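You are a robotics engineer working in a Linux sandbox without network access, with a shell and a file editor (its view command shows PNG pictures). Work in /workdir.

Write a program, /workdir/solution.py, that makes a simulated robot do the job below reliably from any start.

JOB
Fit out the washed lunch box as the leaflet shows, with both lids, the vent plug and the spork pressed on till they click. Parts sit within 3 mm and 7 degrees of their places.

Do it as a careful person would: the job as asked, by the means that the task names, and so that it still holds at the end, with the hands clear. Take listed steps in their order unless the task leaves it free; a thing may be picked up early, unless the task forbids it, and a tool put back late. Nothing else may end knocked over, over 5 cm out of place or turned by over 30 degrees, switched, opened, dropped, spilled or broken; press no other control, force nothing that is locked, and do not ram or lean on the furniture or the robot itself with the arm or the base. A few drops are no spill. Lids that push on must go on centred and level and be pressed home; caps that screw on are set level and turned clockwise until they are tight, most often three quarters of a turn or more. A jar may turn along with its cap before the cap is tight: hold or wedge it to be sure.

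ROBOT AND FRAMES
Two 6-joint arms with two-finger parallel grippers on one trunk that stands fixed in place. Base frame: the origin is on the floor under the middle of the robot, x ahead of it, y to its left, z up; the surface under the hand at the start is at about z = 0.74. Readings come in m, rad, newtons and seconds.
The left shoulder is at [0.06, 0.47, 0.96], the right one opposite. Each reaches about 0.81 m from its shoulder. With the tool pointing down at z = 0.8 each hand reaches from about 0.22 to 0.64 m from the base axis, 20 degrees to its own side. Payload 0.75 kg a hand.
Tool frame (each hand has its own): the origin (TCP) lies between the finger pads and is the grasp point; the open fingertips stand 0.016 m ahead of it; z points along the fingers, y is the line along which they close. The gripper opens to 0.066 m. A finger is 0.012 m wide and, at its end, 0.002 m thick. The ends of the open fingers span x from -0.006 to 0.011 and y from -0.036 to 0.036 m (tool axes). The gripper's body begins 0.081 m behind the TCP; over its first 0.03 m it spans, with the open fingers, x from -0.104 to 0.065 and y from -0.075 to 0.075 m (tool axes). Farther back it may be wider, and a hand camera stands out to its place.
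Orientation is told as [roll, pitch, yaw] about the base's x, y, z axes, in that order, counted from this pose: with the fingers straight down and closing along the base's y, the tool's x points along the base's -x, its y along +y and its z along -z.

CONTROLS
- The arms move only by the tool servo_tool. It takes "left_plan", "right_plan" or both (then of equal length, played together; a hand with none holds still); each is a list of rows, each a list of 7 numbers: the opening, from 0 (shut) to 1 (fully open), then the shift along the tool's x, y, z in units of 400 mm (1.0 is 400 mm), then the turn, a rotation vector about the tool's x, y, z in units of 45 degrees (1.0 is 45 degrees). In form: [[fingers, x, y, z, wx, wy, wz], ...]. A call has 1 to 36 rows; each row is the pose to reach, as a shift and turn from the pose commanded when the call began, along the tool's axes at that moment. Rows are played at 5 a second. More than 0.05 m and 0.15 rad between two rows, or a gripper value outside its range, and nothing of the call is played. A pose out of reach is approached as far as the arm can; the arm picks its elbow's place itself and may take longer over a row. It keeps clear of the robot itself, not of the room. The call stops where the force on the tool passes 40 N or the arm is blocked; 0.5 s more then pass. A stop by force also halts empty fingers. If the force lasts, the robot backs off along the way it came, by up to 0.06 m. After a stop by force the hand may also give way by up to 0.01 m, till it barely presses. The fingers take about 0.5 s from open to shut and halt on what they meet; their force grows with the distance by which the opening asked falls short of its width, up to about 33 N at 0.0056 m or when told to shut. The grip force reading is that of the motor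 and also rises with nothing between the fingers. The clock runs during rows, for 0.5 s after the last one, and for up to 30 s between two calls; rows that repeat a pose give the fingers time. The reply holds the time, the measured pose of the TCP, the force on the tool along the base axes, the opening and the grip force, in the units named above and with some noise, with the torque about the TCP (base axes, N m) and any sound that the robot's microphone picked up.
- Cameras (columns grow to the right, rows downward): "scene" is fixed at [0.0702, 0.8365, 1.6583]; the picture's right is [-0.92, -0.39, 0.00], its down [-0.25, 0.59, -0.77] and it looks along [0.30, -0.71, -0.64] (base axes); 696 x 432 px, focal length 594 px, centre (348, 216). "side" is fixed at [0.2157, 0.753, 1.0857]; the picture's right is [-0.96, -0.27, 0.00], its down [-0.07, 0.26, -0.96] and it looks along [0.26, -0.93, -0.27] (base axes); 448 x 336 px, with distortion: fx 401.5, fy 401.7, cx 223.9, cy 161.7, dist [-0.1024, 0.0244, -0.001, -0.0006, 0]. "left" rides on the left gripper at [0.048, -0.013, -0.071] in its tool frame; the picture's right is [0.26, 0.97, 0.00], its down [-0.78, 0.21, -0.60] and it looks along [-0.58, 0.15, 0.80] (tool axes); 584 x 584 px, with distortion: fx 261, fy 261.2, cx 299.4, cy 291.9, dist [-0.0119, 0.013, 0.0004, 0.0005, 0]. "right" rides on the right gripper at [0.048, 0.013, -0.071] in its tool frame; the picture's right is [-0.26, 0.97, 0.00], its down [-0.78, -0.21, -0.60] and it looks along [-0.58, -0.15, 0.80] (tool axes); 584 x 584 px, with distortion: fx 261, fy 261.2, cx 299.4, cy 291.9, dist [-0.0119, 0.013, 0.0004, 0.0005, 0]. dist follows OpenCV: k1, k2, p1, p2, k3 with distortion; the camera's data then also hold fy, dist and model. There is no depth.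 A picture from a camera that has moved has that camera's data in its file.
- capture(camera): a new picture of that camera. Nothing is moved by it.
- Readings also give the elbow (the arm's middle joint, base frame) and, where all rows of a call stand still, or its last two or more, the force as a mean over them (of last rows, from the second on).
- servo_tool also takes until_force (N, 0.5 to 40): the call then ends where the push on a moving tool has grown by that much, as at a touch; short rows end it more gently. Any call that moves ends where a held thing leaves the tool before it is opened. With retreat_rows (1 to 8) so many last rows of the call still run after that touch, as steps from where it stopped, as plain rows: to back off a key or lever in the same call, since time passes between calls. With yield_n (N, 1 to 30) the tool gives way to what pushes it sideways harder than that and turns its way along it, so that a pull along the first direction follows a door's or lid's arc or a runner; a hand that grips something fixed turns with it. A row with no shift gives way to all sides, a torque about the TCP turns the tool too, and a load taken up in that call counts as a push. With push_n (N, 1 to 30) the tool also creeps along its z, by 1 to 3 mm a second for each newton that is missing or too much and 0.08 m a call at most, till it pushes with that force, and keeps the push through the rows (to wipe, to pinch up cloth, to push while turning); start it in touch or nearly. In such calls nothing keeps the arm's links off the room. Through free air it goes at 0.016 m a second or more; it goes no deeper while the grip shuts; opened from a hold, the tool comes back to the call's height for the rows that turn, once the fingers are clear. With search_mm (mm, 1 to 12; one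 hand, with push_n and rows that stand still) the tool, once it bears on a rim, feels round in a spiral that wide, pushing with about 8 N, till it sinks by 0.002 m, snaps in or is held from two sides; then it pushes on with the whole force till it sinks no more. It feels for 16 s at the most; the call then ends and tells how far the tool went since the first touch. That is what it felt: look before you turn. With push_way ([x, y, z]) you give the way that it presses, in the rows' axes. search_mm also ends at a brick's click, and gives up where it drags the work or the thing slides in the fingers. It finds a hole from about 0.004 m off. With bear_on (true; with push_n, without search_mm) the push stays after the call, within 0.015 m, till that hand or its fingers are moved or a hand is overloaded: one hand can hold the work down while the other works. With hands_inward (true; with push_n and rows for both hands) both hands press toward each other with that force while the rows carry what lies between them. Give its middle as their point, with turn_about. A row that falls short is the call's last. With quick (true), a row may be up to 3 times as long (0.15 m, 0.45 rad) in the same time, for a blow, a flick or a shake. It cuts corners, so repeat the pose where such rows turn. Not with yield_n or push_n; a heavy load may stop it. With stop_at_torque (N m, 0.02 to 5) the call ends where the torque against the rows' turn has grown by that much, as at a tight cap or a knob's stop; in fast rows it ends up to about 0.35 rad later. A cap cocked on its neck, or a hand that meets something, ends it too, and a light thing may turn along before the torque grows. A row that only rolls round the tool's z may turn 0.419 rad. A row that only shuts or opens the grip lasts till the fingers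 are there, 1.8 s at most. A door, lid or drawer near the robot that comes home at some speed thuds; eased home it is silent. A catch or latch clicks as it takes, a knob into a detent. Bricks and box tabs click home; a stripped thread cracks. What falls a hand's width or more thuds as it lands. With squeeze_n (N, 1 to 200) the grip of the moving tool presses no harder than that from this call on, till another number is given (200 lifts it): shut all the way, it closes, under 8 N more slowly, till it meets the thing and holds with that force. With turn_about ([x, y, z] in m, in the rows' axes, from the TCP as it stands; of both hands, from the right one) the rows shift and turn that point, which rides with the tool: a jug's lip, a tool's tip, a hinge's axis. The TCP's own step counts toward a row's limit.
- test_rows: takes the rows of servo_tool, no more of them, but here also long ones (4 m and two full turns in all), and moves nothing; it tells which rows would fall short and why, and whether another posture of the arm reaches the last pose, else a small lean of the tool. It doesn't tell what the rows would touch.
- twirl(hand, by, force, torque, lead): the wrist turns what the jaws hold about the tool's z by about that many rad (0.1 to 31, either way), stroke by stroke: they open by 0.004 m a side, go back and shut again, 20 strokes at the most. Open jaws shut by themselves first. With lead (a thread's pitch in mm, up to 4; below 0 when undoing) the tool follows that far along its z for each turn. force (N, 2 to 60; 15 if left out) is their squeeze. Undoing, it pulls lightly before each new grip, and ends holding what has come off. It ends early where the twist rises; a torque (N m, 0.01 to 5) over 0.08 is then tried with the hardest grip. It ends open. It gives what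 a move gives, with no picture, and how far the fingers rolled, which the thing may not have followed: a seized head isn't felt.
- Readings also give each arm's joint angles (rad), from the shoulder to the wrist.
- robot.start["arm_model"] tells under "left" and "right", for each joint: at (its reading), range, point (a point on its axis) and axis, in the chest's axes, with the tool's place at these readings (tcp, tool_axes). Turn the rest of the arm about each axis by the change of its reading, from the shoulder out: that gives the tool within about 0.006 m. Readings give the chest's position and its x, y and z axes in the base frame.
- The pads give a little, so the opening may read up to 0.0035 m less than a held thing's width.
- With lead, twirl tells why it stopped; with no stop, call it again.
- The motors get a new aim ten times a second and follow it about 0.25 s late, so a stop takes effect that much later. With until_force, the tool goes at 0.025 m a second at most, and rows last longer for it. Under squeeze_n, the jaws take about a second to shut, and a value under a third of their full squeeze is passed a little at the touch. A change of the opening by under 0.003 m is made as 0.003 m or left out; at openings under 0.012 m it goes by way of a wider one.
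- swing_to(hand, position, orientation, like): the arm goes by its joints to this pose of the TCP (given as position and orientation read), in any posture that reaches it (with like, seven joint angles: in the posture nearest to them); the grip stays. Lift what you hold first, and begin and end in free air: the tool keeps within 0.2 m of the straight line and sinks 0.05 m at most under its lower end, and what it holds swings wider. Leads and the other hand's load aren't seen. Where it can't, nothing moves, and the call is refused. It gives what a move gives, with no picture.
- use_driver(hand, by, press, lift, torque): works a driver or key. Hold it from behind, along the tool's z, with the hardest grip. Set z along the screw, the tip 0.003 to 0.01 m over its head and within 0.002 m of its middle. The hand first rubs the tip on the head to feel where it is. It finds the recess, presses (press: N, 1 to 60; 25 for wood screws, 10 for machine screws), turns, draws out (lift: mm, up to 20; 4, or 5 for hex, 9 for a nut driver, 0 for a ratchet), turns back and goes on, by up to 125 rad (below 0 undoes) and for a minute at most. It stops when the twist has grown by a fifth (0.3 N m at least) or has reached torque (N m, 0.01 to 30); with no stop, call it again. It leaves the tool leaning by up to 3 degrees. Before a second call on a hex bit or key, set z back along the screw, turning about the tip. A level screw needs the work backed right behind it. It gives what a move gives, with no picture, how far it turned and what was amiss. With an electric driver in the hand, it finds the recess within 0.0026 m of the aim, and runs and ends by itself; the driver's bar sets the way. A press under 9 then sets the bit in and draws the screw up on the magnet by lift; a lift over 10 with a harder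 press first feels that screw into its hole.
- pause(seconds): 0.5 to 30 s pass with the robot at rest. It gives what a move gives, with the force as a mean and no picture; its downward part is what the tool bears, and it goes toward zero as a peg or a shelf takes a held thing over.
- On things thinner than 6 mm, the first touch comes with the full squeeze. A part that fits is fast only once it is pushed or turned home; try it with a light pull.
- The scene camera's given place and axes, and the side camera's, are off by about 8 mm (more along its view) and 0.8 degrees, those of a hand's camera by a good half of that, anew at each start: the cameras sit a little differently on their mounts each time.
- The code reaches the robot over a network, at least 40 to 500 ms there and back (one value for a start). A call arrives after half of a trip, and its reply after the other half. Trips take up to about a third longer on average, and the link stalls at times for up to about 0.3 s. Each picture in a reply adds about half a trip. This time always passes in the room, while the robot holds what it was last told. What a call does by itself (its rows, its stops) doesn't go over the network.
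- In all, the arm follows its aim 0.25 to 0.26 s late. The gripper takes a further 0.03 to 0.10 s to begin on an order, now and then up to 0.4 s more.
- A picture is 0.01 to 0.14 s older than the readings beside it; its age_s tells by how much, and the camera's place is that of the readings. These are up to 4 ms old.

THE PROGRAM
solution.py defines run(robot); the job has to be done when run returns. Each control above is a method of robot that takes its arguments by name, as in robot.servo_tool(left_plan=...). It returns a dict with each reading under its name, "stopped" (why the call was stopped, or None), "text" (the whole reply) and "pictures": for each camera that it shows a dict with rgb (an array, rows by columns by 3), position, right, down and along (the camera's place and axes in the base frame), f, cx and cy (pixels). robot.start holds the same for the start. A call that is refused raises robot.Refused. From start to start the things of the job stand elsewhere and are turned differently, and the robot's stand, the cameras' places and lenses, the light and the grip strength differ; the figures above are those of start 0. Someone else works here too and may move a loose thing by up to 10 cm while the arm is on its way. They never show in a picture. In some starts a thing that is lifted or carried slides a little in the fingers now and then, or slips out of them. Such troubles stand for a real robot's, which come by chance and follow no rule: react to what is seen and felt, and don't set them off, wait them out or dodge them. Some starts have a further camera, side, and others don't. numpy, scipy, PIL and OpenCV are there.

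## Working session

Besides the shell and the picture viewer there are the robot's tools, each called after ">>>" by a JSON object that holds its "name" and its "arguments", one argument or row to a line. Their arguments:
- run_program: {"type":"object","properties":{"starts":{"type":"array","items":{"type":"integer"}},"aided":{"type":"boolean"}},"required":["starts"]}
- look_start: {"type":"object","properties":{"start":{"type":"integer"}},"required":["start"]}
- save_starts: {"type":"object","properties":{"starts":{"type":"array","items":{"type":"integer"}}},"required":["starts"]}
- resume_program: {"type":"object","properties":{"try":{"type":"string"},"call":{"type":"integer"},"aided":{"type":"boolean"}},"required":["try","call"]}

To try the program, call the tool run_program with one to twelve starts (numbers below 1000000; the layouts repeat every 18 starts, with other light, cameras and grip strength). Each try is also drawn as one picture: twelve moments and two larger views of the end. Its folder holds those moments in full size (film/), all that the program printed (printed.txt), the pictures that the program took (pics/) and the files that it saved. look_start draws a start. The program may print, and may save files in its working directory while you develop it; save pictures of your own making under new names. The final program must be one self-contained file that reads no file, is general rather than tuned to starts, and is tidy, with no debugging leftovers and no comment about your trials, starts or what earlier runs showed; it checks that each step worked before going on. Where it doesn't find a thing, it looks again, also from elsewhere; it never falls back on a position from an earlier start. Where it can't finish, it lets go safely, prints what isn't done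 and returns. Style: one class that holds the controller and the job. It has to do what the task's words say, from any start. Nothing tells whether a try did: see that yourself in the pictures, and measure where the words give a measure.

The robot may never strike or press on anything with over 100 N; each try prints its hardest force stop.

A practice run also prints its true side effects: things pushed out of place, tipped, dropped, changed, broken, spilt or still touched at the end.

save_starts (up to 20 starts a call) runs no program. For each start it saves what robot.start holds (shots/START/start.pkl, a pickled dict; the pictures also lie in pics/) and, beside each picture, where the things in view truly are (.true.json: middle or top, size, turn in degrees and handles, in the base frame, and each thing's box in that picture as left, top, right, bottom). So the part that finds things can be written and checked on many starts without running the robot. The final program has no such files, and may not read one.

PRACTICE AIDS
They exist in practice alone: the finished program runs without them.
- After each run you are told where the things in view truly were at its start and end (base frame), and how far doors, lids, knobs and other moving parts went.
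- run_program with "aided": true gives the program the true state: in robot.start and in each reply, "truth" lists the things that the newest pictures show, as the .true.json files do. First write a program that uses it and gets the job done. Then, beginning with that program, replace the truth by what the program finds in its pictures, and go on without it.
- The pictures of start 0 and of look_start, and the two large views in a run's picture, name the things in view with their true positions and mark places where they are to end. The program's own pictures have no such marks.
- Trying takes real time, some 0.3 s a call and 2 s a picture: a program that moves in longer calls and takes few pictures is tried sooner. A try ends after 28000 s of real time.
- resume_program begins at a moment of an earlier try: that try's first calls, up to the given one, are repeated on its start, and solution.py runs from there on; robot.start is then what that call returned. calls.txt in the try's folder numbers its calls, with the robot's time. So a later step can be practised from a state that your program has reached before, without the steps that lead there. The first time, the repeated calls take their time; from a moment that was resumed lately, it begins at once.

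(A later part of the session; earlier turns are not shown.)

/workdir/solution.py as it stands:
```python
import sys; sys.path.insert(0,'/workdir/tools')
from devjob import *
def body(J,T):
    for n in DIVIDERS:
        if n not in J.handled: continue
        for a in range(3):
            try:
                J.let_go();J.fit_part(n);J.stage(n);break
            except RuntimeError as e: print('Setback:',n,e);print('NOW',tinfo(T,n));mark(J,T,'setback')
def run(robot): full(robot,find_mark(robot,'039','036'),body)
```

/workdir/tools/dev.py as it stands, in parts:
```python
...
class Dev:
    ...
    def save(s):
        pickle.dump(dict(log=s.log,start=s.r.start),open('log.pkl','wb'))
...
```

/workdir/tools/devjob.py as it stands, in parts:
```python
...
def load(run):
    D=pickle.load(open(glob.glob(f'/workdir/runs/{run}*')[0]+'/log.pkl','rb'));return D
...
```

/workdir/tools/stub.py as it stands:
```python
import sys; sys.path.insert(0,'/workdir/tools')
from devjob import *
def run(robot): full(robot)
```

>>> {"name": "resume_program", "arguments": {
  "try": "036_start15",
  "call": 156,
  "aided": true
}}

```text
start 15: the program ran to its end; ended at 493 s after 160 calls; force stops 0; side effects: none; picture: runs/041_start15/film.png
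truly, at the start (base frame, m): lunch box middle [0.409, -0.071, 0.77], turned 153.0 degrees; dressing pot middle [0.335, 0.324, 0.76], turned 24.0 degrees; long divider middle [0.545, 0.168, 0.774], turned -65.0 degrees; short divider middle [0.507, 0.151, 0.774], turned -65.0 degrees; ice pack middle [0.297, 0.123, 0.751], turned 9.0 degrees; dressing pot lid middle [0.39, 0.14, 0.746], turned -150.0 degrees; lunch box lid middle [0.475, -0.352, 0.757], turned 96.0 degrees; vent plug middle [0.611, -0.097, 0.75], turned -93.0 degrees; spork middle [0.299, -0.267, 0.757], turned -92.0 degrees; spork rest middle [0.299, -0.262, 0.746], turned -92.0 degrees; peg rack middle [0.527, 0.16, 0.755], turned -65.0 degrees
truly, at the end (base frame, m): lunch box middle [0.363, 0.002, 0.77], turned -166.0 degrees; dressing pot middle [0.335, 0.324, 0.76], turned 24.0 degrees; long divider middle [0.353, -0.001, 0.768], turned -76.0 degrees; short divider middle [0.316, -0.01, 0.768], turned 14.0 degrees; ice pack middle [0.297, 0.123, 0.751], turned 9.0 degrees; dressing pot lid middle [0.39, 0.14, 0.746], turned -150.0 degrees; lunch box lid middle [0.475, -0.352, 0.757], turned 96.0 degrees; vent plug middle [0.611, -0.097, 0.75], turned -93.0 degrees; spork middle [0.299, -0.267, 0.757], turned -92.0 degrees; juice jug middle [0.37, 0.557, 0.774], turned -90.0 degrees; peg rack middle [0.527, 0.16, 0.755], turned -66.0 degrees; dust cover middle [0.545, 0.575, 0.778], turned -90.0 degrees; spork rest middle [0.299, -0.262, 0.746], turned -92.0 degrees; juicer motor base middle [0.48, 0.775, 0.779], turned -90.0 degrees
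```

```bash
cd /workdir; grep -vE "    down|lowered|track|  grip|line up" runs/041_start15/full.txt | cut -c1-190 | head -60
```

```text
[166] study long divider [457.  134.9 743.1] [(324, 90, 90, 1, [0.89, 0.94, 0.7]), (323, 90, 90, 1, [0.89, 0.94, 0.69]), (322, 90, 90, 1, [0.89, 0.93, 0.69]), (279, 89, 90, 7, [0.92, 0.89, 0
[166] ===== long divider left 0.55 0.0
[180] closed 34.8 [-0.7  0.   5.6] -0.31 32.7
[182] grip long divider 96 0.86 [ 0.2  0.1 -0.4  0.1 -0.2  1. ] 0.06 
[184]   other 110 0.83 [-0.5  0.6  1.3  0.   2.1 -0.2]
[184] grip long divider 88 0.66 [ 0.1  0.1  0.3  0.3  0.8 -0.4] -0.75 
[187] passed 78 0.44 [ 2.1  0.9  1.1  2.5 -0.2 -2.6] [0.1 0.2 0.2 0.2 0.2 0.2] [ 1.6  1.4  1.6  0.3 -0.1 -0.1]
[194] closed 8.1 [ 0.5 -0.  -0.9] -0.29 32.7
[198] grip long divider 86 0.84 [-0.4 -0.2  1.3  0.2 -0.9 -0.5] -0.15 
[200]   other 55 0.53 [ 0.1 -0.1  0.3  0.  -0.2  0. ]
[200] grip long divider 53 0.52 [ 0.1 -0.1  0.1  0.3  0.   0.1] -0.35 
[206]   other 46 0.45 [-0.   0.1 -0.1  0.  -0.7  0.1]
[206] grip long divider 45 0.45 [ 0.   0.1 -0.   0.1 -0.   0.2] 0.0 
[210]   other 47 0.45 [ 0.3 -0.3  3.1  0.  -0.2  0.1]
[210] grip long divider 45 0.45 [ 0.   0.1  0.   0.  -0.1  0.3] -0.0 
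[212]   other 46 0.45 [ 0.   0.2 -0.1  0.  -0.5  0.1]
[212] grip long divider 45 0.45 [ 0.   0.1 -0.   0.1 -0.   0.2] -0.0 
[230] sunk 10.93 [-0.3  0.2 10.4  0.4  0.5 -0.1]
[233] snaps 0
[235] measure long divider 123 0.73 123 0.73 [ 0.7  0.2  1.  -0.1  0.3  0.1] [0.2 0.3 0.5 0.3 0.4 0.2]
TRUE long divider [10.4  0.5  4. ] 90 tilt 0 [0.744, 0.792]
MARK long divider 236
[247] study short divider [508.2  33.6 746.2] [(266, 90, 90, 1, [0.9, 0.87, 0.85]), (263, 90, 90, 2, [0.9, 0.9, 0.83]), (25, 70, 70, 19, [0.34, 0.33, 0.28]), (15, 158, 158, 37, [0.21, 0.4, 0
[247] ===== short divider left 7.04 0.0
[262] closed 34.8 [ 0.2 -0.  -0.5] -0.06 32.8
[264] grip short divider 171 0.84 [ 0.7  0.   0.3 -0.  -0.  -0.3] -0.21 
[266] grip short divider 180 0.9 [-0.5 -0.1  0.7  0.  -1.3  0.1] -0.7 
[269] passed 111 0.92 [ 1.7 -1.4  0.1 -0.1  0.1  1.8] [0.2 0.3 0.5 0.2 0.3 0.2] [ 0.1  1.3  0.4  0.2 -0.1  0.1]
[276] closed 2.0 [ 0.2  0.  -0.1] -0.47 32.8
[280] grip short divider 67 0.93 [ 0.4 -0.1  0.3 -0.  -0.5 -0.2] -0.0 
[282] grip short divider 69 0.95 [ 0.1  0.  -0.1  0.   0.2 -0.1] 0.22 
[287] grip short divider 69 0.95 [ 0.   0.  -0.1  0.   0.2 -0.1] 0.2 
[293] grip short divider 69 0.95 [ 0.1  0.  -0.  -0.   0.2 -0.1] 0.21 
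[295] grip short divider 68 0.94 [ 0.1  0.  -0.1  0.  -0.  -0.1] 0.25 
[308] sunk 13.54 [-0.3 -0.1 13.1  1.  -0.6  0.3]
[311] snaps 0
[313] measure short divider 37 0.32 37 0.32 [-1.   0.2  0.1  0.4 -1.7 -0. ] [0.4 0.3 0.7 0.4 0.6 0.2]
[315] measure short divider 92 0.79 92 0.79 [-0.8  0.2  0.7 -0.1 -0.7 -0.3] [0.4 0.3 0.6 0.3 0.5 0.2]
TRUE short divider [48.5  0.3  4. ] 180 tilt 0 [0.744, 0.792]
MARK short divider 316
```

>>> {"name": "resume_program", "arguments": {
  "try": "039_start4",
  "call": 140,
  "aided": true
}}

```text
start 4: the program ran to its end; ended at 942 s after 448 calls; force stops 0; side effects: none; picture: runs/042_start4/film.png
truly, at the start (base frame, m): lunch box middle [0.463, -0.058, 0.77], turned -36.0 degrees; dressing pot middle [0.452, 0.288, 0.76], turned -3.0 degrees; long divider middle [0.556, 0.185, 0.774], turned -83.0 degrees; short divider middle [0.516, 0.18, 0.774], turned -83.0 degrees; ice pack middle [0.316, 0.262, 0.751], turned 156.0 degrees; dressing pot lid middle [0.359, 0.153, 0.746], turned 75.0 degrees; lunch box lid middle [0.644, -0.345, 0.757], turned 79.0 degrees; vent plug middle [0.293, -0.068, 0.75], turned -57.0 degrees; spork middle [0.43, -0.305, 0.757], turned -65.0 degrees; spork rest middle [0.428, -0.3, 0.746], turned -65.0 degrees; peg rack middle [0.537, 0.183, 0.755], turned -83.0 degrees
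truly, at the end (base frame, m): lunch box middle [0.391, 0.023, 0.77], turned 44.0 degrees; dressing pot middle [0.452, 0.288, 0.76], turned -3.0 degrees; long divider middle [0.548, 0.114, 0.768], turned -110.0 degrees; short divider middle [0.426, 0.057, 0.768], turned -136.0 degrees; ice pack middle [0.316, 0.262, 0.751], turned 156.0 degrees; dressing pot lid middle [0.359, 0.153, 0.746], turned 75.0 degrees; lunch box lid middle [0.644, -0.345, 0.757], turned 79.0 degrees; vent plug middle [0.293, -0.068, 0.75], turned -57.0 degrees; spork middle [0.43, -0.305, 0.757], turned -65.0 degrees; peg rack middle [0.542, 0.147, 0.755], turned -88.0 degrees; spork rest middle [0.428, -0.3, 0.746], turned -65.0 degrees; leaflet middle [0.781, 0.025, 0.873], turned -97.0 degrees
Setback: long divider the long divider does not stay upright
Setback: long divider the long divider does not stay upright
Setback: long divider the long divider does not stay upright
Setback: short divider the short divider does not sit in its place
```

```bash
cd /workdir; grep -vE "    down|lowered|track|  grip|line up" runs/042_start4/full.txt | cut -c1-170 | head -60; ls runs/042_start4/pics | head -30
```

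```text
[151] study long divider [543.3 154.8 761. ] [(414, 52, 52, 0, [0.93, 0.91, 0.87]), (412, 52, 52, 0, [0.92, 0.91, 0.87]), (412, 52, 52, 0, [0.91, 0.91, 0.87]), (411, 52, 
[151] ===== drag long divider left 43.11 [539.2 151.2 783.6] [522.   93.7 783.6] 165.0
[159]   on top [ -2.4   2.1 -13.3   0.4   0.7   0.2] [-1.0, 0.4, 9.9]
[160]   dragged [ 1.2  1.2  0.2 -0.1  0.1  0.1] [-4.5, 2.9, 1.0]
[161]   dragged [ 1.1  0.7 -0.  -0.2  0.1  0.1] [-3.6, 3.1, 1.1]
[162]   dragged [ 1.   1.  -0.2 -0.1 -0.   0.1] [-4.4, 3.6, 0.1]
[163]   dragged [ 1.7  0.9  0.2 -0.2 -0.1  0.2] [-3.9, 3.5, 0.5]
[174] study long divider [549.9 149.5 753.1] [(447, 52, 52, 0, [0.93, 0.88, 0.88]), (447, 52, 52, 0, [0.93, 0.89, 0.88]), (445, 52, 52, 0, [0.92, 0.89, 0.88]), (404, 51, 
[174] ===== drag long divider left 43.42 [543.5 145.5 783.1] [527.   87.8 783.1] 165.0
[182]   on top [-0.6  2.2 -9.8  0.2  0.5  0.3] [-3.1, 2.2, 7.1]
[183]   dragged [-0.7 -0.9 -0.5 -0.2  0.2  0.1] [-4.1, 3.6, 2.1]
[184]   dragged [ 0.7  2.2  0.2 -0.1 -0.   0.2] [-4.7, 2.3, -0.2]
[185]   dragged [ 0.7  1.9 -0.5 -0.2 -0.   0.2] [-4.0, 3.7, 1.6]
[186]   dragged [ 1.1  1.7  0.  -0.3  0.1  0.3] [-4.1, 3.7, -0.4]
[197] study long divider [537.2 107.1 769.5] [(360, 52, 52, 7, [0.93, 0.88, 0.75]), (357, 52, 52, 7, [0.92, 0.88, 0.74]), (344, 52, 52, 11, [0.94, 0.89, 0.75]), (342, 52,
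[197] ===== drag long divider left 42.03 [549.2 117.1 784.6] [491.  131.8 784.6] 165.0
[205]   on top [ -1.1   1.  -13.1   0.6   0.4  -0.1] [-3.8, 2.4, 8.8]
[206]   dragged [-0.4  1.2 -1.6  0.   0.3 -0.1] [5.1, -3.9, -1.1]
[207]   dragged [ 0.8  0.9 -1.3 -0.   0.2  0.3] [4.9, -3.0, -1.9]
[208]   dragged [ 1.9  1.7 -0.5  0.1  0.2 -0. ] [4.5, -3.7, -1.3]
[209]   dragged [ 0.7  1.1 -1.5 -0.   0.3 -0.1] [3.5, -2.4, -1.8]
[220] study long divider [549.1 120.9 769.5] [(351, 52, 52, 7, [0.94, 0.89, 0.77]), (348, 52, 52, 7, [0.94, 0.89, 0.76]), (346, 52, 52, 7, [0.93, 0.89, 0.76]), (330, 52, 
Setback: long divider the long divider does not stay upright
NOW {'centre': [0.557, 0.117, 0.768], 'yaw': -105.0, 'tilt': 52, 'foot_top_z': [0.75, 0.787]}
MARK setback 221
[232] study long divider [536.3 106.9 767.5] [(365, 51, 51, 6, [0.9, 0.9, 0.74]), (360, 51, 51, 6, [0.9, 0.89, 0.76]), (358, 51, 51, 6, [0.91, 0.88, 0.76]), (339, 51, 51,
[232] ===== drag long divider left 42.05 [548.  116.9 784.3] [490.1 132.4 784.3] 165.0
[239]   on top [ -1.2   1.4 -12.6   0.4   0.5   0.1] [-6.0, 4.4, 7.3]
[240]   dragged [-1.  -0.6 -0.7  0.  -0.1 -0.1] [4.9, -4.1, -2.5]
[241]   dragged [-0.3  0.5 -0.9 -0.1 -0.1 -0. ] [3.4, -2.6, -1.7]
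[242]   dragged [ 0.4  0.5 -0.6 -0.1  0.  -0.1] [3.7, -3.9, -2.3]
[243]   dragged [-1.5  1.6 -1.   0.   0.1 -0. ] [4.2, -2.8, -1.6]
[254] study long divider [540.  106.1 762. ] [(368, 51, 51, 6, [0.92, 0.9, 0.75]), (368, 51, 51, 6, [0.91, 0.89, 0.75]), (367, 51, 51, 6, [0.92, 0.89, 0.74]), (346, 51, 5
[254] ===== drag long divider left 42.19 [549.1 113.9 784. ] [491.3 130.1 784. ] 165.0
[263]   on top [ -2.1   0.4 -13.8   0.4   0.5  -0. ] [-1.9, 1.6, 9.3]
[264]   dragged [ 0.4  0.8 -1.1  0.1  0.2 -0.1] [5.4, -3.8, -2.0]
[265]   dragged [-0.   1.9 -1.3  0.1  0.3 -0. ] [5.5, -3.5, -1.2]
[266]   dragged [-0.   0.2 -1.4  0.1  0.3 -0.1] [3.9, -2.7, -1.2]
[267]   dragged [ 1.   1.3 -1.4  0.2 -0.   0.1] [4.4, -2.6, -1.6]
[278] study long divider [549.7 117.5 768.3] [(351, 52, 52, 7, [0.93, 0.89, 0.75]), (350, 52, 52, 7, [0.92, 0.89, 0.76]), (335, 52, 52, 12, [0.93, 0.89, 0.75]), (331, 52,
[278] ===== drag long divider left 42.19 [548.9 112.7 784.8] [491.4 129.9 784.8] 165.0
[285]   on top [ -0.3   0.3 -13.    0.4   0.2  -0.1] [-5.5, 3.2, 8.7]
[286]   dragged [-0.6 -0.3  0.1 -0.   0.3 -0. ] [4.4, -3.6, -2.5]
[287]   dragged [ 0.3  0.6  0.2 -0.   0.3 -0.1] [3.7, -2.7, -1.1]
[288]   dragged [ 0.2  1.  -0.4 -0.   0.2  0. ] [4.9, -3.1, -2.4]
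[289]   dragged [ 0.7  1.6  0.  -0.   0.4 -0.1] [3.4, -2.7, -1.7]
[300] study long divider [548.2 116.4 767.7] [(353, 52, 52, 7, [0.94, 0.91, 0.77]), (350, 53, 53, 7, [0.94, 0.9, 0.76]), (331, 52, 52, 11, [0.94, 0.91, 0.75]), (330, 53, 
Setback: long divider the long divider does not stay upright
NOW {'centre': [0.555, 0.113, 0.768], 'yaw': -108.0, 'tilt': 52, 'foot_top_z': [0.75, 0.786]}
MARK setback 301
[312] study long divider [546.8 124.3 759.9] [(367, 53, 53, 7, [0.94, 0.9, 0.76]), (367, 53, 53, 7, [0.94, 0.9, 0.76]), (349, 53, 53, 11, [0.93, 0.9, 0.75]), (210, 127, 1
[312] ===== drag long divider left 42.14 [546.1 112.5 784.4] [489.1 131.1 784.4] 165.0
[320]   on top [ -3.2   1.9 -12.2   0.6   0.9   0. ] [0.9, 0.6, 12.4]
[321]   dragged [-1.2  1.  -0.4  0.2  0.1 -0.2] [6.0, -3.4, -1.1]
[322]   dragged [ 0.5  0.6 -0.5  0.   0.1 -0.1] [5.0, -4.4, -2.5]
[323]   dragged [0.3 1.4 0.5 0.1 0.2 0. ] [4.3, -3.2, -1.8]
[324]   dragged [ 0.4  1.9 -0.2  0.1  0.3 -0. ] [4.9, -3.2, -1.1]
[335] study long divider [548.8 112.1 768.9] [(357, 52, 52, 7, [0.93, 0.9, 0.75]), (354, 52, 52, 7, [0.93, 0.89, 0.75]), (353, 52, 52, 7, [0.93, 0.89, 0.74]), (345, 52, 5
[335] ===== drag long divider left 42.24 [547.4 108.6 784.2] [490.4 127.4 784.2] 165.0
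[342]   on top [ -3.    1.7 -13.2   0.9   1.4  -0.4] [-2.0, 1.2, 7.5]
175_left.json
175_left.png
177_left.json
177_left.png
179_left.json
179_left.png
181_left.json
181_left.png
200_left.json
200_left.png
202_left.json
202_left.png
204_left.json
204_left.png
206_left.json
206_left.png
225_left.json
225_left.png
227_left.json
227_left.png
229_left.json
229_left.png
231_left.json
231_left.png
250_left.json
250_left.png
252_left.json
252_left.png
254_left.json
254_left.png
```

```bash
cd /workdir; python -c "
from PIL import Image
ims=[Image.open(f'runs/042_start4/pics/{k}_left.png') for k in (175,177,181)]
w=Image.new('RGB',(584*3,584))
for i,m in enumerate(ims): w.paste(m,(584*i,0))
w.save('view/a.png')"
```

```text
(no output)
```

View /workdir/view/a.png

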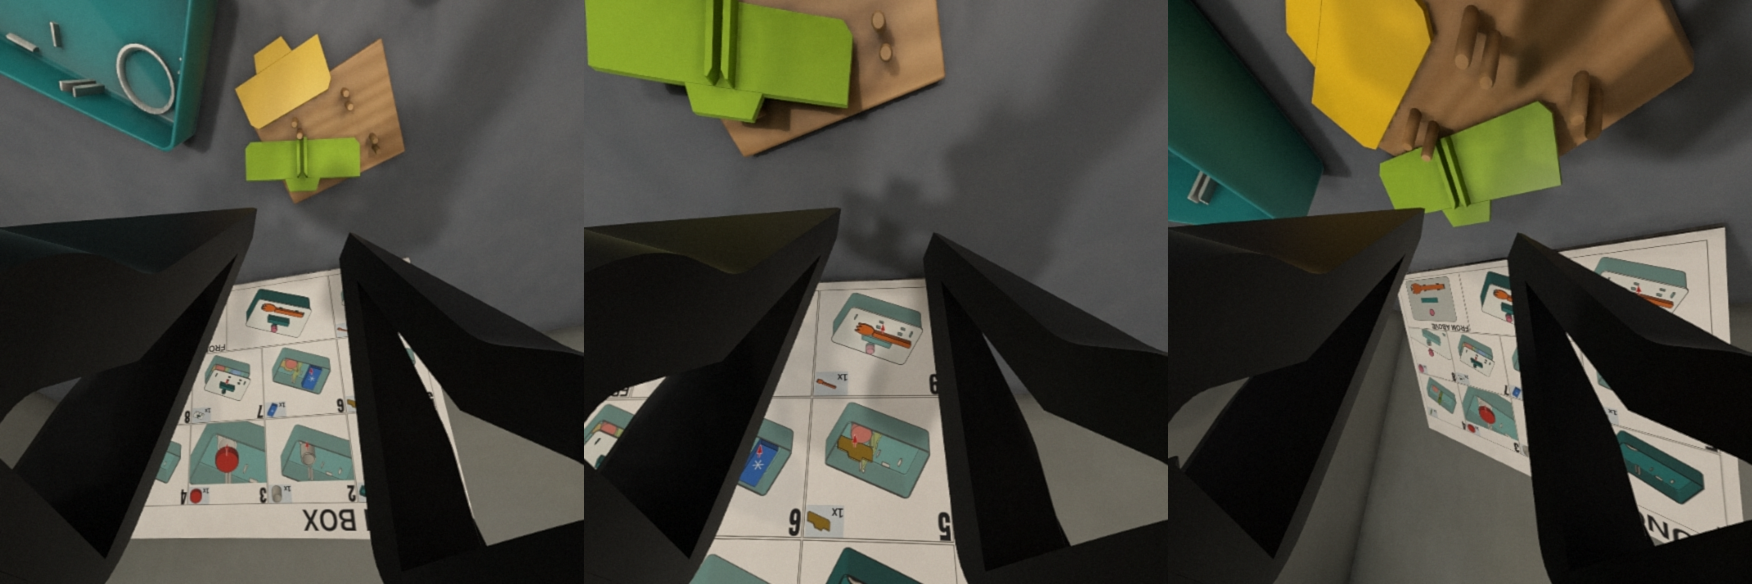

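```bash
cd /workdir; cp tools/stub.py solution.py; df -h . | tail -1; du -sh runs
```

```text
/dev/vda        252G  2.8G   79G   4% /
1.3G	runs
```

>>> {"name": "run_program", "arguments": {
  "starts": [21,22,23,24,25,26]
}}

```text
start 21: the program ran to its end; ended at 971 s after 740 calls; force stops 0; side effects: none; picture: runs/043_start21/film.png
truly, at the start (base frame, m): lunch box middle [0.454, -0.036, 0.77], turned -107.0 degrees; dressing pot middle [0.373, 0.369, 0.76], turned -39.0 degrees; long divider middle [0.552, 0.197, 0.774], turned -103.0 degrees; short divider middle [0.512, 0.207, 0.774], turned -103.0 degrees; ice pack middle [0.33, 0.14, 0.751], turned 114.0 degrees; dressing pot lid middle [0.605, 0.077, 0.746], turned -67.0 degrees; lunch box lid middle [0.557, -0.306, 0.757], turned -60.0 degrees; vent plug middle [0.621, -0.025, 0.75], turned 4.0 degrees; spork middle [0.319, -0.212, 0.757], turned -106.0 degrees; spork rest middle [0.32, -0.207, 0.746], turned -106.0 degrees; peg rack middle [0.533, 0.201, 0.755], turned -103.0 degrees
truly, at the end (base frame, m): lunch box middle [0.374, 0.028, 0.77], turned 14.0 degrees; dressing pot middle [0.429, 0.011, 0.764], turned -94.0 degrees; long divider middle [0.385, 0.03, 0.768], turned 104.0 degrees; short divider middle [0.423, 0.04, 0.768], turned 14.0 degrees; ice pack middle [0.333, 0.016, 0.755], turned 14.0 degrees; dressing pot lid middle [0.429, 0.011, 0.782], turned -56.0 degrees; lunch box lid middle [0.374, 0.028, 0.811], turned 14.0 degrees; vent plug middle [0.296, 0.146, 0.75], turned 1.0 degrees; spork middle [0.319, -0.212, 0.757], turned -106.0 degrees; juice jug middle [0.37, 0.557, 0.774], turned -90.0 degrees; dust cover middle [0.545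, 0.575, 0.778], turned -90.0 degrees; spork rest middle [0.32, -0.207, 0.746], turned -106.0 degrees; peg rack middle [0.531, 0.202, 0.755], turned -103.0 degrees
Setback: the left arm was held up on its way
Setback: the left arm was held up on its way
Setback: the left arm was held up on its way
Setback: the left arm was held up on its way
Setback: the left arm was held up on its way
Setback: the left arm was held up on its way
Setback: the left arm was held up on its way
Given up, too many setbacks. Not done: plug, spork

start 22: the program ran to its end; ended at 636 s after 477 calls; force stops 0; side effects: none; picture: runs/043_start22/film.png
truly, at the start (base frame, m): lunch box middle [0.463, -0.058, 0.77], turned -36.0 degrees; dressing pot middle [0.452, 0.288, 0.76], turned -3.0 degrees; long divider middle [0.556, 0.186, 0.774], turned -83.0 degrees; short divider middle [0.516, 0.18, 0.774], turned -83.0 degrees; ice pack middle [0.316, 0.262, 0.751], turned 156.0 degrees; dressing pot lid middle [0.359, 0.153, 0.746], turned 75.0 degrees; lunch box lid middle [0.645, -0.345, 0.757], turned 79.0 degrees; vent plug middle [0.293, -0.067, 0.75], turned -57.0 degrees; spork middle [0.43, -0.305, 0.757], turned -65.0 degrees; peg rack middle [0.537, 0.183, 0.755], turned -83.0 degrees; spork rest middle [0.428, -0.3, 0.746], turned -65.0 degrees
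truly, at the end (base frame, m): lunch box middle [0.396, 0.028, 0.77], turned 47.0 degrees; dressing pot middle [0.45, 0.044, 0.764], turned -30.0 degrees; long divider middle [0.403, 0.036, 0.768], turned 137.0 degrees; short divider middle [0.43, 0.064, 0.768], turned -134.0 degrees; ice pack middle [0.367, -0.003, 0.755], turned -134.0 degrees; dressing pot lid middle [0.45, 0.044, 0.782], turned 72.0 degrees; lunch box lid middle [0.396, 0.028, 0.811], turned 47.0 degrees; vent plug middle [0.37, 0.053, 0.814], turned 10.0 degrees; spork middle [0.422, 0.003, 0.81], turned 46.0 degrees; juice jug middle [0.37, 0.557, 0.774], turned -90.0 degrees; dust cover middle [0.545, 0.575, 0.778], turned -90.0 degrees; spork rest middle [0.428, -0.3, 0.746], turned -65.0 degrees; peg rack middle [0.536, 0.183, 0.755], turned -82.0 degrees
The lunch box is fitted out.

start 23: the program ran to its end; ended at 1118 s after 752 calls; force stops 0; side effects: none; picture: runs/043_start23/film.png
truly, at the start (base frame, m): lunch box middle [0.506, -0.042, 0.77], turned -94.0 degrees; dressing pot middle [0.424, 0.132, 0.76], turned 146.0 degrees; long divider middle [0.531, 0.154, 0.774], turned -89.0 degrees; short divider middle [0.49, 0.154, 0.774], turned -89.0 degrees; ice pack middle [0.521, 0.329, 0.751], turned -55.0 degrees; dressing pot lid middle [0.355, -0.102, 0.746], turned 53.0 degrees; lunch box lid middle [0.503, -0.267, 0.757], turned -102.0 degrees; vent plug middle [0.406, 0.023, 0.75], turned -69.0 degrees; spork middle [0.363, -0.227, 0.757], turned -72.0 degrees; spork rest middle [0.361, -0.222, 0.746], turned -72.0 degrees; peg rack middle [0.512, 0.154, 0.755], turned -89.0 degrees; leaflet middle [0.728, -0.001, 0.873], turned -96.0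 degrees
truly, at the end (base frame, m): lunch box middle [0.367, 0.022, 0.77], turned -1.0 degrees; dressing pot middle [0.416, -0.008, 0.764], turned 120.0 degrees; long divider middle [0.378, 0.021, 0.768], turned 89.0 degrees; short divider middle [0.417, 0.021, 0.768], turned 180.0 degrees; ice pack middle [0.326, 0.022, 0.755], turned 179.0 degrees; dressing pot lid middle [0.416, -0.008, 0.782], turned 75.0 degrees; lunch box lid middle [0.367, 0.022, 0.811], turned -1.0 degrees; vent plug middle [0.368, 0.058, 0.814], turned -99.0 degrees; spork middle [0.367, -0.014, 0.81], turned -1.0 degrees; juice jug middle [0.37, 0.557, 0.774], turned -90.0 degrees; dust cover middle [0.545, 0.575, 0.778], turned -90.0 degrees; spork rest middle [0.361, -0.222, 0.746], turned -72.0 degrees; juicer motor base middle [0.48, 0.775, 0.779], turned -90.0 degrees; peg rack middle [0.513, 0.154, 0.755], turned -90.0 degrees
Setback: the pot does not go into its place
The lunch box is fitted out.

start 24: the program ran to its end; ended at 670 s after 515 calls; force stops 0; side effects: none; picture: runs/043_start24/film.png
truly, at the start (base frame, m): lunch box middle [0.544, -0.138, 0.77], turned -93.0 degrees; dressing pot middle [0.378, -0.136, 0.76], turned -16.0 degrees; long divider middle [0.471, 0.063, 0.774], turned -77.0 degrees; short divider middle [0.431, 0.054, 0.774], turned -77.0 degrees; ice pack middle [0.499, 0.191, 0.751], turned -76.0 degrees; dressing pot lid middle [0.34, 0.125, 0.746], turned 79.0 degrees; lunch box lid middle [0.503, -0.37, 0.757], turned -64.0 degrees; vent plug middle [0.279, -0.292, 0.75], turned -103.0 degrees; spork middle [0.364, -0.381, 0.757], turned -94.0 degrees; peg rack middle [0.452, 0.059, 0.755], turned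 -77.0 degrees; spork rest middle [0.364, -0.376, 0.746], turned -94.0 degrees
truly, at the end (base frame, m): lunch box middle [0.331, -0.018, 0.77], turned 92.0 degrees; dressing pot middle [0.359, 0.032, 0.764], turned -48.0 degrees; long divider middle [0.33, -0.007, 0.768], turned -178.0 degrees; short divider middle [0.329, 0.031, 0.768], turned -89.0 degrees; ice pack middle [0.332, -0.06, 0.755], turned -88.0 degrees; dressing pot lid middle [0.359, 0.032, 0.782], turned 150.0 degrees; lunch box lid middle [0.331, -0.018, 0.811], turned 92.0 degrees; vent plug middle [0.295, -0.02, 0.814], turned -44.0 degrees; spork middle [0.367, -0.017, 0.81], turned 91.0 degrees; juice jug middle [0.37, 0.457, 0.774], turned -90.0 degrees; spork rest middle [0.364, -0.376, 0.746], turned -94.0 degrees; dust cover middle [0.545, 0.475, 0.778], turned -90.0 degrees; juicer motor base middle [0.48, 0.675, 0.779], turned -90.0 degrees
The lunch box is fitted out.

start 25: the program ran to its end; ended at 760 s after 565 calls; force stops 0; side effects: none; picture: runs/043_start25/film.png
truly, at the start (base frame, m): lunch box middle [0.449, -0.064, 0.77], turned -154.0 degrees; dressing pot middle [0.414, 0.33, 0.76], turned -147.0 degrees; long divider middle [0.622, 0.126, 0.774], turned -82.0 degrees; short divider middle [0.582, 0.12, 0.774], turned -82.0 degrees; ice pack middle [0.383, 0.158, 0.751], turned -148.0 degrees; dressing pot lid middle [0.605, 0.001, 0.746], turned -23.0 degrees; lunch box lid middle [0.537, -0.305, 0.757], turned -38.0 degrees; vent plug middle [0.401, 0.073, 0.75], turned -95.0 degrees; spork middle [0.342, -0.31, 0.757], turned -95.0 degrees; spork rest middle [0.343, -0.306, 0.746], turned -95.0 degrees; peg rack middle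 [0.604, 0.124, 0.755], turned -82.0 degrees; leaflet middle [0.785, -0.102, 0.873], turned -86.0 degrees
truly, at the end (base frame, m): lunch box middle [0.361, -0.021, 0.77], turned 178.0 degrees; dressing pot middle [0.313, 0.01, 0.764], turned 148.0 degrees; long divider middle [0.35, -0.02, 0.768], turned -92.0 degrees; short divider middle [0.312, -0.019, 0.768], turned -2.0 degrees; ice pack middle [0.403, -0.023, 0.755], turned -2.0 degrees; dressing pot lid middle [0.313, 0.01, 0.782], turned 51.0 degrees; lunch box lid middle [0.361, -0.021, 0.811], turned 178.0 degrees; vent plug middle [0.36, -0.056, 0.814], turned -106.0 degrees; spork middle [0.363, 0.015, 0.81], turned 178.0 degrees; juice jug middle [0.37, 0.556, 0.774], turned -90.0 degrees; dust cover middle [0.545, 0.575, 0.778], turned -90.0 degrees; spork rest middle [0.343, -0.306, 0.746], turned -95.0 degrees
The lunch box is fitted out.

start 26: the program ran to its end; ended at 892 s after 609 calls; force stops 0; side effects: none; picture: runs/043_start26/film.png
truly, at the start (base frame, m): lunch box middle [0.497, -0.088, 0.77], turned -91.0 degrees; dressing pot middle [0.547, 0.231, 0.76], turned -55.0 degrees; long divider middle [0.627, 0.089, 0.774], turned -101.0 degrees; short divider middle [0.586, 0.097, 0.774], turned -101.0 degrees; ice pack middle [0.36, 0.187, 0.751], turned 155.0 degrees; dressing pot lid middle [0.356, -0.1, 0.746], turned -95.0 degrees; lunch box lid middle [0.568, -0.355, 0.757], turned 84.0 degrees; vent plug middle [0.386, 0.026, 0.75], turned -163.0 degrees; spork middle [0.333, -0.221, 0.757], turned -104.0 degrees; spork rest middle [0.334, -0.216, 0.746], turned -104.0 degrees; peg rack middle [0.608, 0.093, 0.755], turned -101.0 degrees
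truly, at the end (base frame, m): lunch box middle [0.374, 0.018, 0.77], turned -165.0 degrees; dressing pot middle [0.319, 0.034, 0.764], turned -101.0 degrees; long divider middle [0.363, 0.016, 0.768], turned -75.0 degrees; short divider middle [0.326, 0.006, 0.768], turned 15.0 degrees; ice pack middle [0.415, 0.03, 0.755], turned -165.0 degrees; dressing pot lid middle [0.319, 0.034, 0.782], turned -83.0 degrees; lunch box lid middle [0.374, 0.018, 0.811], turned -165.0 degrees; vent plug middle [0.383, -0.017, 0.815], turned -167.0 degrees; spork middle [0.364, 0.053, 0.81], turned -164.0 degrees; juice jug middle [0.37, 0.507, 0.774], turned -90.0 degrees; dust cover middle [0.545, 0.525, 0.778], turned -90.0 degrees; juicer motor base middle [0.48, 0.725, 0.779], turned -90.0 degrees; spork rest middle [0.334, -0.216, 0.746], turned -104.0 degrees
The lunch box is fitted out.
```

```bash
cd /workdir; awk '/MARK lid/{f=1} f' runs/043_start21/full.txt | grep -vE "    down" | cut -c1-170 | head -50; echo; grep -n "" runs/043_start21/calls.txt | tail -5
```

```text
MARK lid 607
[609] track plug 52 0.93 [ 1.9  2.2 -0.1 -0.  -0.1  0.1] [0.5 0.3 0.6 0.3 0.3 1. ] -0.48 
[609] ===== aside plug right 8.3 [300. 140. 740.] 0.0 135.0
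[613] track plug 60 0.88 [0.6 0.8 0.1 0.1 0.  0.1] [0.6 0.1 0.4 0.2 0.3 1. ] -0.22 
[619]   lowered 6 [ 0.4  0.4  0.6 -0.4  0.5  0.2]
[625]   lowered 6 [-0.1  0.1  1.3  0.3  0.1  0.3]
[627] closed 18.6 [ 1.2 -0.   1. ] 0.05 33.2
[629] grip plug 38 0.9 [ 0.3  0.1 -0.6 -0.2 -0.4  0.3] -0.08 
[631] grip plug 39 0.93 [ 0.   0.  -0.   0.1 -0.1 -0.1] -0.07 
[639]   lowered 8 [ 0.  -0.4 -1.6 -0.6 -0.2  0. ]
[656] SHORT
Setback: the left arm was held up on its way
[662] track lid 499 0.76 [-1.2  1.1 -0.5 -0.2 -0.2  0. ] [0.1 0.  0.2 0.2 0.2 0.1] -0.19 
[669] SHORT
Setback: the left arm was held up on its way
[675] track lid 505 0.74 [-0.5 -0.5  0.1  0.   0.1  0. ] [0.1 0.  0.2 0.2 0.1 0.1] -0.21 
[682] SHORT
Setback: the left arm was held up on its way
[688] track lid 511 0.77 [-0.  -0.1 -0.  -0.1 -0.   0. ] [0.1 0.  0.2 0.2 0.2 0.1] -0.21 wide
[695] SHORT
Setback: the left arm was held up on its way
[701] track lid 496 0.74 [ 0.3  0.1 -0.4  0.  -0.  -0. ] [0.1 0.  0.2 0.2 0.2 0.1] -0.22 
[708] SHORT
Setback: the left arm was held up on its way
[714] track lid 491 0.74 [ 0.1  0.1  0.4 -0.  -0.   0. ] [0.1 0.  0.2 0.2 0.2 0.1] -0.2 
[721] SHORT
Setback: the left arm was held up on its way
[727] track lid 500 0.75 [-0.3 -0.   0.1 -0.   0.  -0.1] [0.1 0.  0.2 0.2 0.2 0.1] -0.22 
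[734] SHORT
Setback: the left arm was held up on its way
Given up, too many setbacks. Not done: plug, spork

736:736 964.5 s servo_tool
737:737 965.5 s servo_tool
738:738 969.5 s servo_tool
739:739 970.3 s swing_to
740:740 971.4 s servo_tool
```

```bash
cd /workdir; awk '/MARK arrange/{f=1} /MARK pot /{f=0} f' runs/043_start23/full.txt | grep -vE "    down|lowered" | cut -c1-170 | head -90
```

```text
MARK arrange 128
[131] track pot 180 0.96 [ 0.9  0.6  1.9 -0.1  0.  -0. ] [0.2 0.2 0.2 0.3 0.3 0.9] 0.51 
[131] ===== pot left 1.34 -15.0
[135] track pot 173 0.95 [ 0.4 -0.  -0.5 -0.1  0.2 -0.1] [0.2 0.2 0.2 0.2 0.2 0.9] 0.39 
[143] closed 37.2 [-1.3  0.  -1.3] -0.52 33.4
[145] grip pot 133 0.83 [ 0.8  0.1 -0.1 -0.   0.9 -0. ] 0.25 
[147] grip pot 134 0.84 [-0.1  0.2  0.2 -0.   0.1  0. ] 0.22 
[147] track box 217 0.91 [ 0.8  0.8 -1.8  0.2 -0.1  0.6] [0.1 0.1 0.2 0.2 0.2 0.1] -0.51 
[152] grip pot 140 0.88 [-0.   0.1  0.2  0.   0.1  0. ] 0.19 
[152] track box 206 0.92 [ 0.4 -0.8  0.  -0.1  0.3 -0.5] [0.1 0.1 0.1 0.2 0.2 0.1] -0.41 
[152] line up 66.0 [ 0.2 -1.1 -0.4 -0.3  0.3 -0.3]
[161] grip pot 143 0.89 [ 0.   0.1 -0.1  0.2 -0.2 -0.1] 0.49 
[161] track box 147 0.88 [ 0.5 -1.   0.6  0.2  0.   0.4] [0.2 0.3 0.1 0.2 0.2 0.3] -0.32 
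[161] line up 16.0 [-0.1 -0.6 -0.7  0.3  0.3  0.5]
[168] grip pot 137 0.86 [ 0.   0.2 -0.1  0.3 -0.1 -0.1] 0.52 
[168] sunk 9.52 [ 2.6  1.7  9.   0.5 -1.1  0.1]
[168] BLOCKED
[172] grip pot 138 0.87 [-0.   0.1  0.2 -0.1  0.1  0. ] 0.32 
[172] track box 203 0.91 [ 0.2  0.2 -0.7 -0.2 -0.1 -0.4] [0.1 0.1 0.1 0.2 0.2 0.1] -0.48 
[172] line up 66.0 [ 0.4 -1.3  1.1  0.1  0.3 -0.2]
[179] grip pot 138 0.86 [ 0.   0.2 -0.1  0.2 -0.2 -0.1] 0.54 
[179] track box 134 0.98 [ 1.1 -1.4  0.4 -0.  -0.   0.6] [0.2 0.3 0.2 0.2 0.2 0.4] -0.21 
[179] line up 16.0 [ 1.4 -0.7  2.3  0.2  0.8  0.7]
[189] grip pot 141 0.89 [ 0.   0.2 -0.1  0.3 -0.  -0.1] 0.52 
[189] sunk 9.74 [ 0.4  1.2  9.2  0.6 -1.1 -0.2]
[189] BLOCKED
[193] grip pot 135 0.85 [-0.1  0.1  0.2 -0.1  0.1  0.1] 0.33 
[193] track box 214 0.91 [-1.3  1.6 -0.   0.   0.1 -0.7] [0.1 0.1 0.1 0.2 0.2 0.1] -0.29 wide
[193] line up 66.0 [-1.8  2.1 -0.8  0.8  0.7 -0.7]
[204] grip pot 141 0.88 [-0.   0.1 -0.   0.2 -0.2 -0.1] 0.52 
[204] track box 120 0.95 [ 1.2 -2.1  0.2  0.  -0.1  0.5] [0.2 0.3 0.2 0.2 0.2 0.4] -0.15 
[204] line up 16.0 [ 1.  -1.1  0.4  0.3  0.4  0.2]
[212] grip pot 133 0.83 [ 0.   0.1 -0.1  0.2 -0.1 -0.1] 0.49 
[212] sunk 9.46 [ 1.9  1.4  8.8  0.7 -1.2 -0. ]
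[212] BLOCKED
[216] grip pot 130 0.82 [-0.1  0.1  0.2 -0.3  0.   0.1] 0.4 
[216] track box 207 0.87 [-0.1  0.8 -0.2  0.1 -0.1 -0.4] [0.1 0.1 0.2 0.2 0.2 0.1] -0.5 wide
[216] line up 66.0 [-0.8 -0.1 -1.3  1.1  0.9 -0.7]
[222] grip pot 132 0.82 [ 0.   0.1 -0.1  0.1 -0.2 -0. ] 0.52 
[222] track box 158 0.93 [ 1.  -1.1  0.2  0.   0.1  0.1] [0.2 0.3 0.1 0.2 0.2 0.4] -0.23 
[222] line up 16.0 [ 0.5 -0.6 -1.3  0.9  1.1  0. ]
[228] grip pot 132 0.83 [-0.   0.2 -0.1  0.1 -0.1 -0.1] 0.55 
[228] sunk 9.78 [ 1.3 -1.   9.   0.6 -1.6 -0.3]
[228] BLOCKED
[233] grip pot 135 0.85 [-0.1  0.2  0.2 -0.3  0.1  0.1] 0.32 
[233] track box 201 0.84 [-1.2  1.1 -0.3 -0.2  0.  -0.2] [0.1 0.1 0.1 0.2 0.2 0.1] -0.19 
[233] line up 66.0 [-1.8 -0.1 -0.5  0.7  1.  -0.7]
[242] grip pot 135 0.84 [ 0.   0.1 -0.1  0.1 -0.2 -0. ] 0.44 
[242] track box 143 0.88 [ 1.  -1.5  0.5  0.3  0.1  0.1] [0.2 0.3 0.2 0.2 0.2 0.4] -0.41 
[242] line up 16.0 [ 1.  -1.7 -1.3  1.   1.1  0.1]
[244] grip pot 135 0.84 [ 0.1  0.2 -0.2  0.  -0.2 -0. ] 0.45 
[244] track box 175 0.87 [-0.4  0.3 -0.1  0.2  0.  -0.2] [0.2 0.3 0.1 0.2 0.2 0.3] -0.37 
[244] line up 16.0 [-0.8  0.1 -2.1  1.6  1.3 -0.4]
[255] grip pot 138 0.86 [ 0.   0.1 -0.1  0.1 -0.2 -0.1] 0.47 
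[255] sunk 9.93 [ 1.4  0.3  8.9  0.9 -2.2 -0.1]
[255] BLOCKED
[259] grip pot 138 0.87 [-0.1  0.1  0.2 -0.2  0.1  0.1] 0.26 
[259] track box 198 0.85 [-0.   0.7 -0.6 -0.3 -0.2 -0.1] [0.1 0.2 0.2 0.2 0.2 0.1] -0.39 wide
[259] line up 66.0 [-0.8  0.8  0.1  1.2  0.8  0.1]
[264] grip pot 134 0.84 [-0.   0.2 -0.1  0.1 -0.2 -0. ] 0.53 
[264] track box 130 0.98 [ 1.2 -1.7  0.4 -0.1  0.1  0.5] [0.2 0.3 0.2 0.2 0.2 0.4] -0.14 
[264] line up 16.0 [ 2.  -1.2 -1.5  1.   0.9  0.6]
[273] grip pot 134 0.84 [ 0.   0.2 -0.1  0.1 -0.2 -0. ] 0.52 
[273] track box 163 0.92 [-0.1  0.6  0.1  0.2 -0.  -0.4] [0.2 0.3 0.1 0.2 0.2 0.4] -0.29 
[273] line up 16.0 [-1.  -0.  -1.5  1.6  1.1 -0.2]
[279]   other 125 0.78 [-0.1  0.2 -0.1  0.1 -0.3 -0. ]
[279] grip pot 125 0.79 [ 0.   0.2 -0.1  0.3 -0.1 -0.1] 0.6 
[279] sunk 9.79 [ 2.4  1.1  8.8  0.9 -2.2 -0. ]
[279] BLOCKED
Setback: the pot does not go into its place
[300] track box 263 0.91 [-1.   3.4  1.3 -0.1 -0.2  0.1] [0.1 0.1 0.2 0.2 0.2 0.1] -0.31 
[302] track pot 175 0.96 [ 2.  -0.1  0.7 -0.   0.  -0. ] [0.2 0.2 0.2 0.3 0.3 0.9] 0.55 
[302] ===== pot left 1.31 -15.0
[306] track pot 176 0.96 [ 0.2 -0.2 -0.6 -0.1  0.2  0.1] [0.2 0.2 0.2 0.2 0.2 0.9] 0.34 
[313] closed 37.2 [-0.5  0.  -0.6] -0.54 32.8
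[315] grip pot 140 0.87 [ 0.6  0.1 -0.2 -0.2  0.2  0.1] 0.26 
[317] grip pot 140 0.88 [-0.   0.2  0.2 -0.   0.1  0. ] 0.2 
[317] track box 206 0.88 [ 0.  -2.4 -2.1 -0.1  0.1 -0.1] [0.1 0.1 0.2 0.2 0.2 0.1] -0.27 
[322] grip pot 142 0.89 [-0.1  0.1  0.2 -0.1  0.1  0.1] 0.26 
[322] track box 200 0.89 [ 0.1 -0.7  0.6  0.   0.  -0.2] [0.1 0.1 0.1 0.2 0.2 0.1] -0.34 
[322] line up 66.0 [ 0.6 -0.3  1.   0.3  0.3  0.1]
[328] grip pot 143 0.89 [ 0.1  0.2 -0.   0.1 -0.2 -0. ] 0.46 
[328] track box 133 0.96 [ 1.4 -1.4 -0.2  0.1 -0.   0.4] [0.2 0.3 0.2 0.2 0.2 0.4] -0.24 
[328] line up 16.0 [ 1.4 -1.5 -1.1  0.4  0.5  0.6]
[330] grip pot 141 0.88 [ 0.   0.2  0.   0.1 -0.2 -0.1] 0.47 
[330] track box 157 0.88 [-0.1  0.4  0.   0.1 -0.  -0.1] [0.2 0.3 0.1 0.2 0.2 0.3] -0.31 
[330] line up 16.0 [-0.3  0.5 -1.8  0.9  0.8 -0.1]
[336] grip pot 132 0.82 [ 0.   0.1 -0.   0.2 -0.2 -0.1] 0.47 
[336] sunk 9.74 [ 1.9  0.   9.1  0.6 -1.3 -0.2]
[336] BLOCKED
```

```bash
cd /workdir; awk '/MARK arrange/{f=1} /MARK pot /{f=0} f' runs/043_start23/full.txt | grep -vE "    down|lowered" | cut -c1-170 | tail -n +91 | grep -E "sunk|line up 16|measure|BLOCK"; cat tools/show.py; cd tools; python - <<'E'
from devjob import *
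D=load('043_start21')
for i in range(651,658):
    n,kw,rec,st=D['calls'][i]; print(i+1,n,list(kw), rec['text'][:700] if i==655 else '')
E
```

```text
[350] line up 16.0 [-0.2 -0.4 -2.9  0.8  0.6  0. ]
[356] sunk 9.93 [ 1.6  1.7  9.2  0.6 -1.4  0.2]
[356] BLOCKED
[373] line up 16.0 [ 1.5 -0.3 -0.7 -0.1  0.   0.8]
[384] sunk 2.74 [ 0.4  0.4  2.6 -0.2  0.2  0.1]
[389] measure pot 138 0.93 138 0.93 [-0.1 -0.5  1.9 -0.1 -0.   0.1] [0.2 0.2 0.2 0.2 0.2 1.5]
"""show.py RUN call[:name,name] ... : pictures with fits redone"""
from devjob import *
D=load(sys.argv[1]);ims=[];sc=float(sys.argv[2])
for a in sys.argv[3:]:
    i,_,names=a.partition(':');i=str(min(k+1 for k in shots(D) if k+1>=int(i)));J,v,tr=viewat(D,int(i)-1);fits=[];J.robot=SimpleNamespace(calls=[0]*int(i))
    f0=J.fit_pieces
    for a in J.arms.values(): a.in_view=getattr(a,"in_view",50)
    def spy(*a,**k): fits.append(f0(*a,**k));return fits[-1]
    J.fit_pieces=spy;keep=[]
    for n in filter(None,names.replace('_',' ').split(',')):
        fits.clear();J.check_grip(v) if n=='g' else J.track(v,n);keep.append(max(fits,key=lambda f:f.count))
    im=pic(J,v,fits=keep,sc=sc,crop=(0,0,584,500));cv2.putText(im,i,(4,20),0,.7,(0,255,255),2);ims.append(im)
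mont(ims,'../view/a.png',3 if len(ims)!=4 else 2)
652 servo_tool ['left_plan'] 
653 capture ['camera'] 
654 servo_tool ['left_plan'] 
655 capture ['camera'] 
656 servo_tool ['left_plan'] time: 839.1
left_position: [0.268, 0.1369, 0.8188]
left_orientation: [0.0, -0.718, -0.044]
left_wrist_force: [1.6, -1.0, 1.0]
left_moment: [0.06, -0.01, 0.06]
left_width: 0.0471
left_gripper_force: 0.1
left_joint angles: [1.34, 0.379, 0.0, 2.159, -1.152, 0.764, 2.232]
left_elbow: [0.0981, 0.3081, 1.217]
left hand out of reach, approached as far as the arm can: row 17 (row 17: the arm would meet the robot's body; short by 0.019 m and 0.017 rad)
right_position: [0.3567, -0.4625, 1.0248]
right_orientation: [0.075, 0.011, -0.059]
right_wrist_force: [1.5, 0.4, -0.8]
right_moment: [-0.03, -0.05, -0.04]
right_width: 0.0285
right_gripper_force: 0.0
right_joint angles: [-0.024, -0.194, 0.0, 1.904, 0.
657 servo_tool ['left_plan'] 
658 servo_tool ['left_plan'] 
```

```bash
cd /workdir/tools; python show.py 043_start23 1.1 152:g,box 161:g,box 168:g 179:g,box 189:g 384:g
```

```text
[152] grip pot 140 0.88 [-0.   0.1  0.2  0.   0.1  0. ] 0.19 
[152] track box 206 0.92 [ 0.4 -0.8  0.  -0.1  0.3 -0.5] [0.1 0.1 0.1 0.2 0.2 0.1] -0.41 
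[161] grip pot 143 0.89 [ 0.   0.1 -0.1  0.2 -0.2 -0.1] 0.49 
[161] track box 147 0.88 [ 0.5 -1.   0.6  0.2  0.   0.4] [0.2 0.3 0.1 0.2 0.2 0.3] -0.32 
[168] grip pot 137 0.86 [ 0.   0.2 -0.1  0.3 -0.1 -0.1] 0.52 
[179] grip pot 138 0.86 [ 0.   0.2 -0.1  0.2 -0.2 -0.1] 0.54 
[179] track box 134 0.98 [ 1.1 -1.4  0.4 -0.  -0.   0.6] [0.2 0.3 0.2 0.2 0.2 0.4] -0.21 
[189] grip pot 141 0.89 [ 0.   0.2 -0.1  0.3 -0.  -0.1] 0.52 
[384] grip pot 145 0.91 [-0.   0.1  0.   0.3 -0.  -0.1] 0.36 
```

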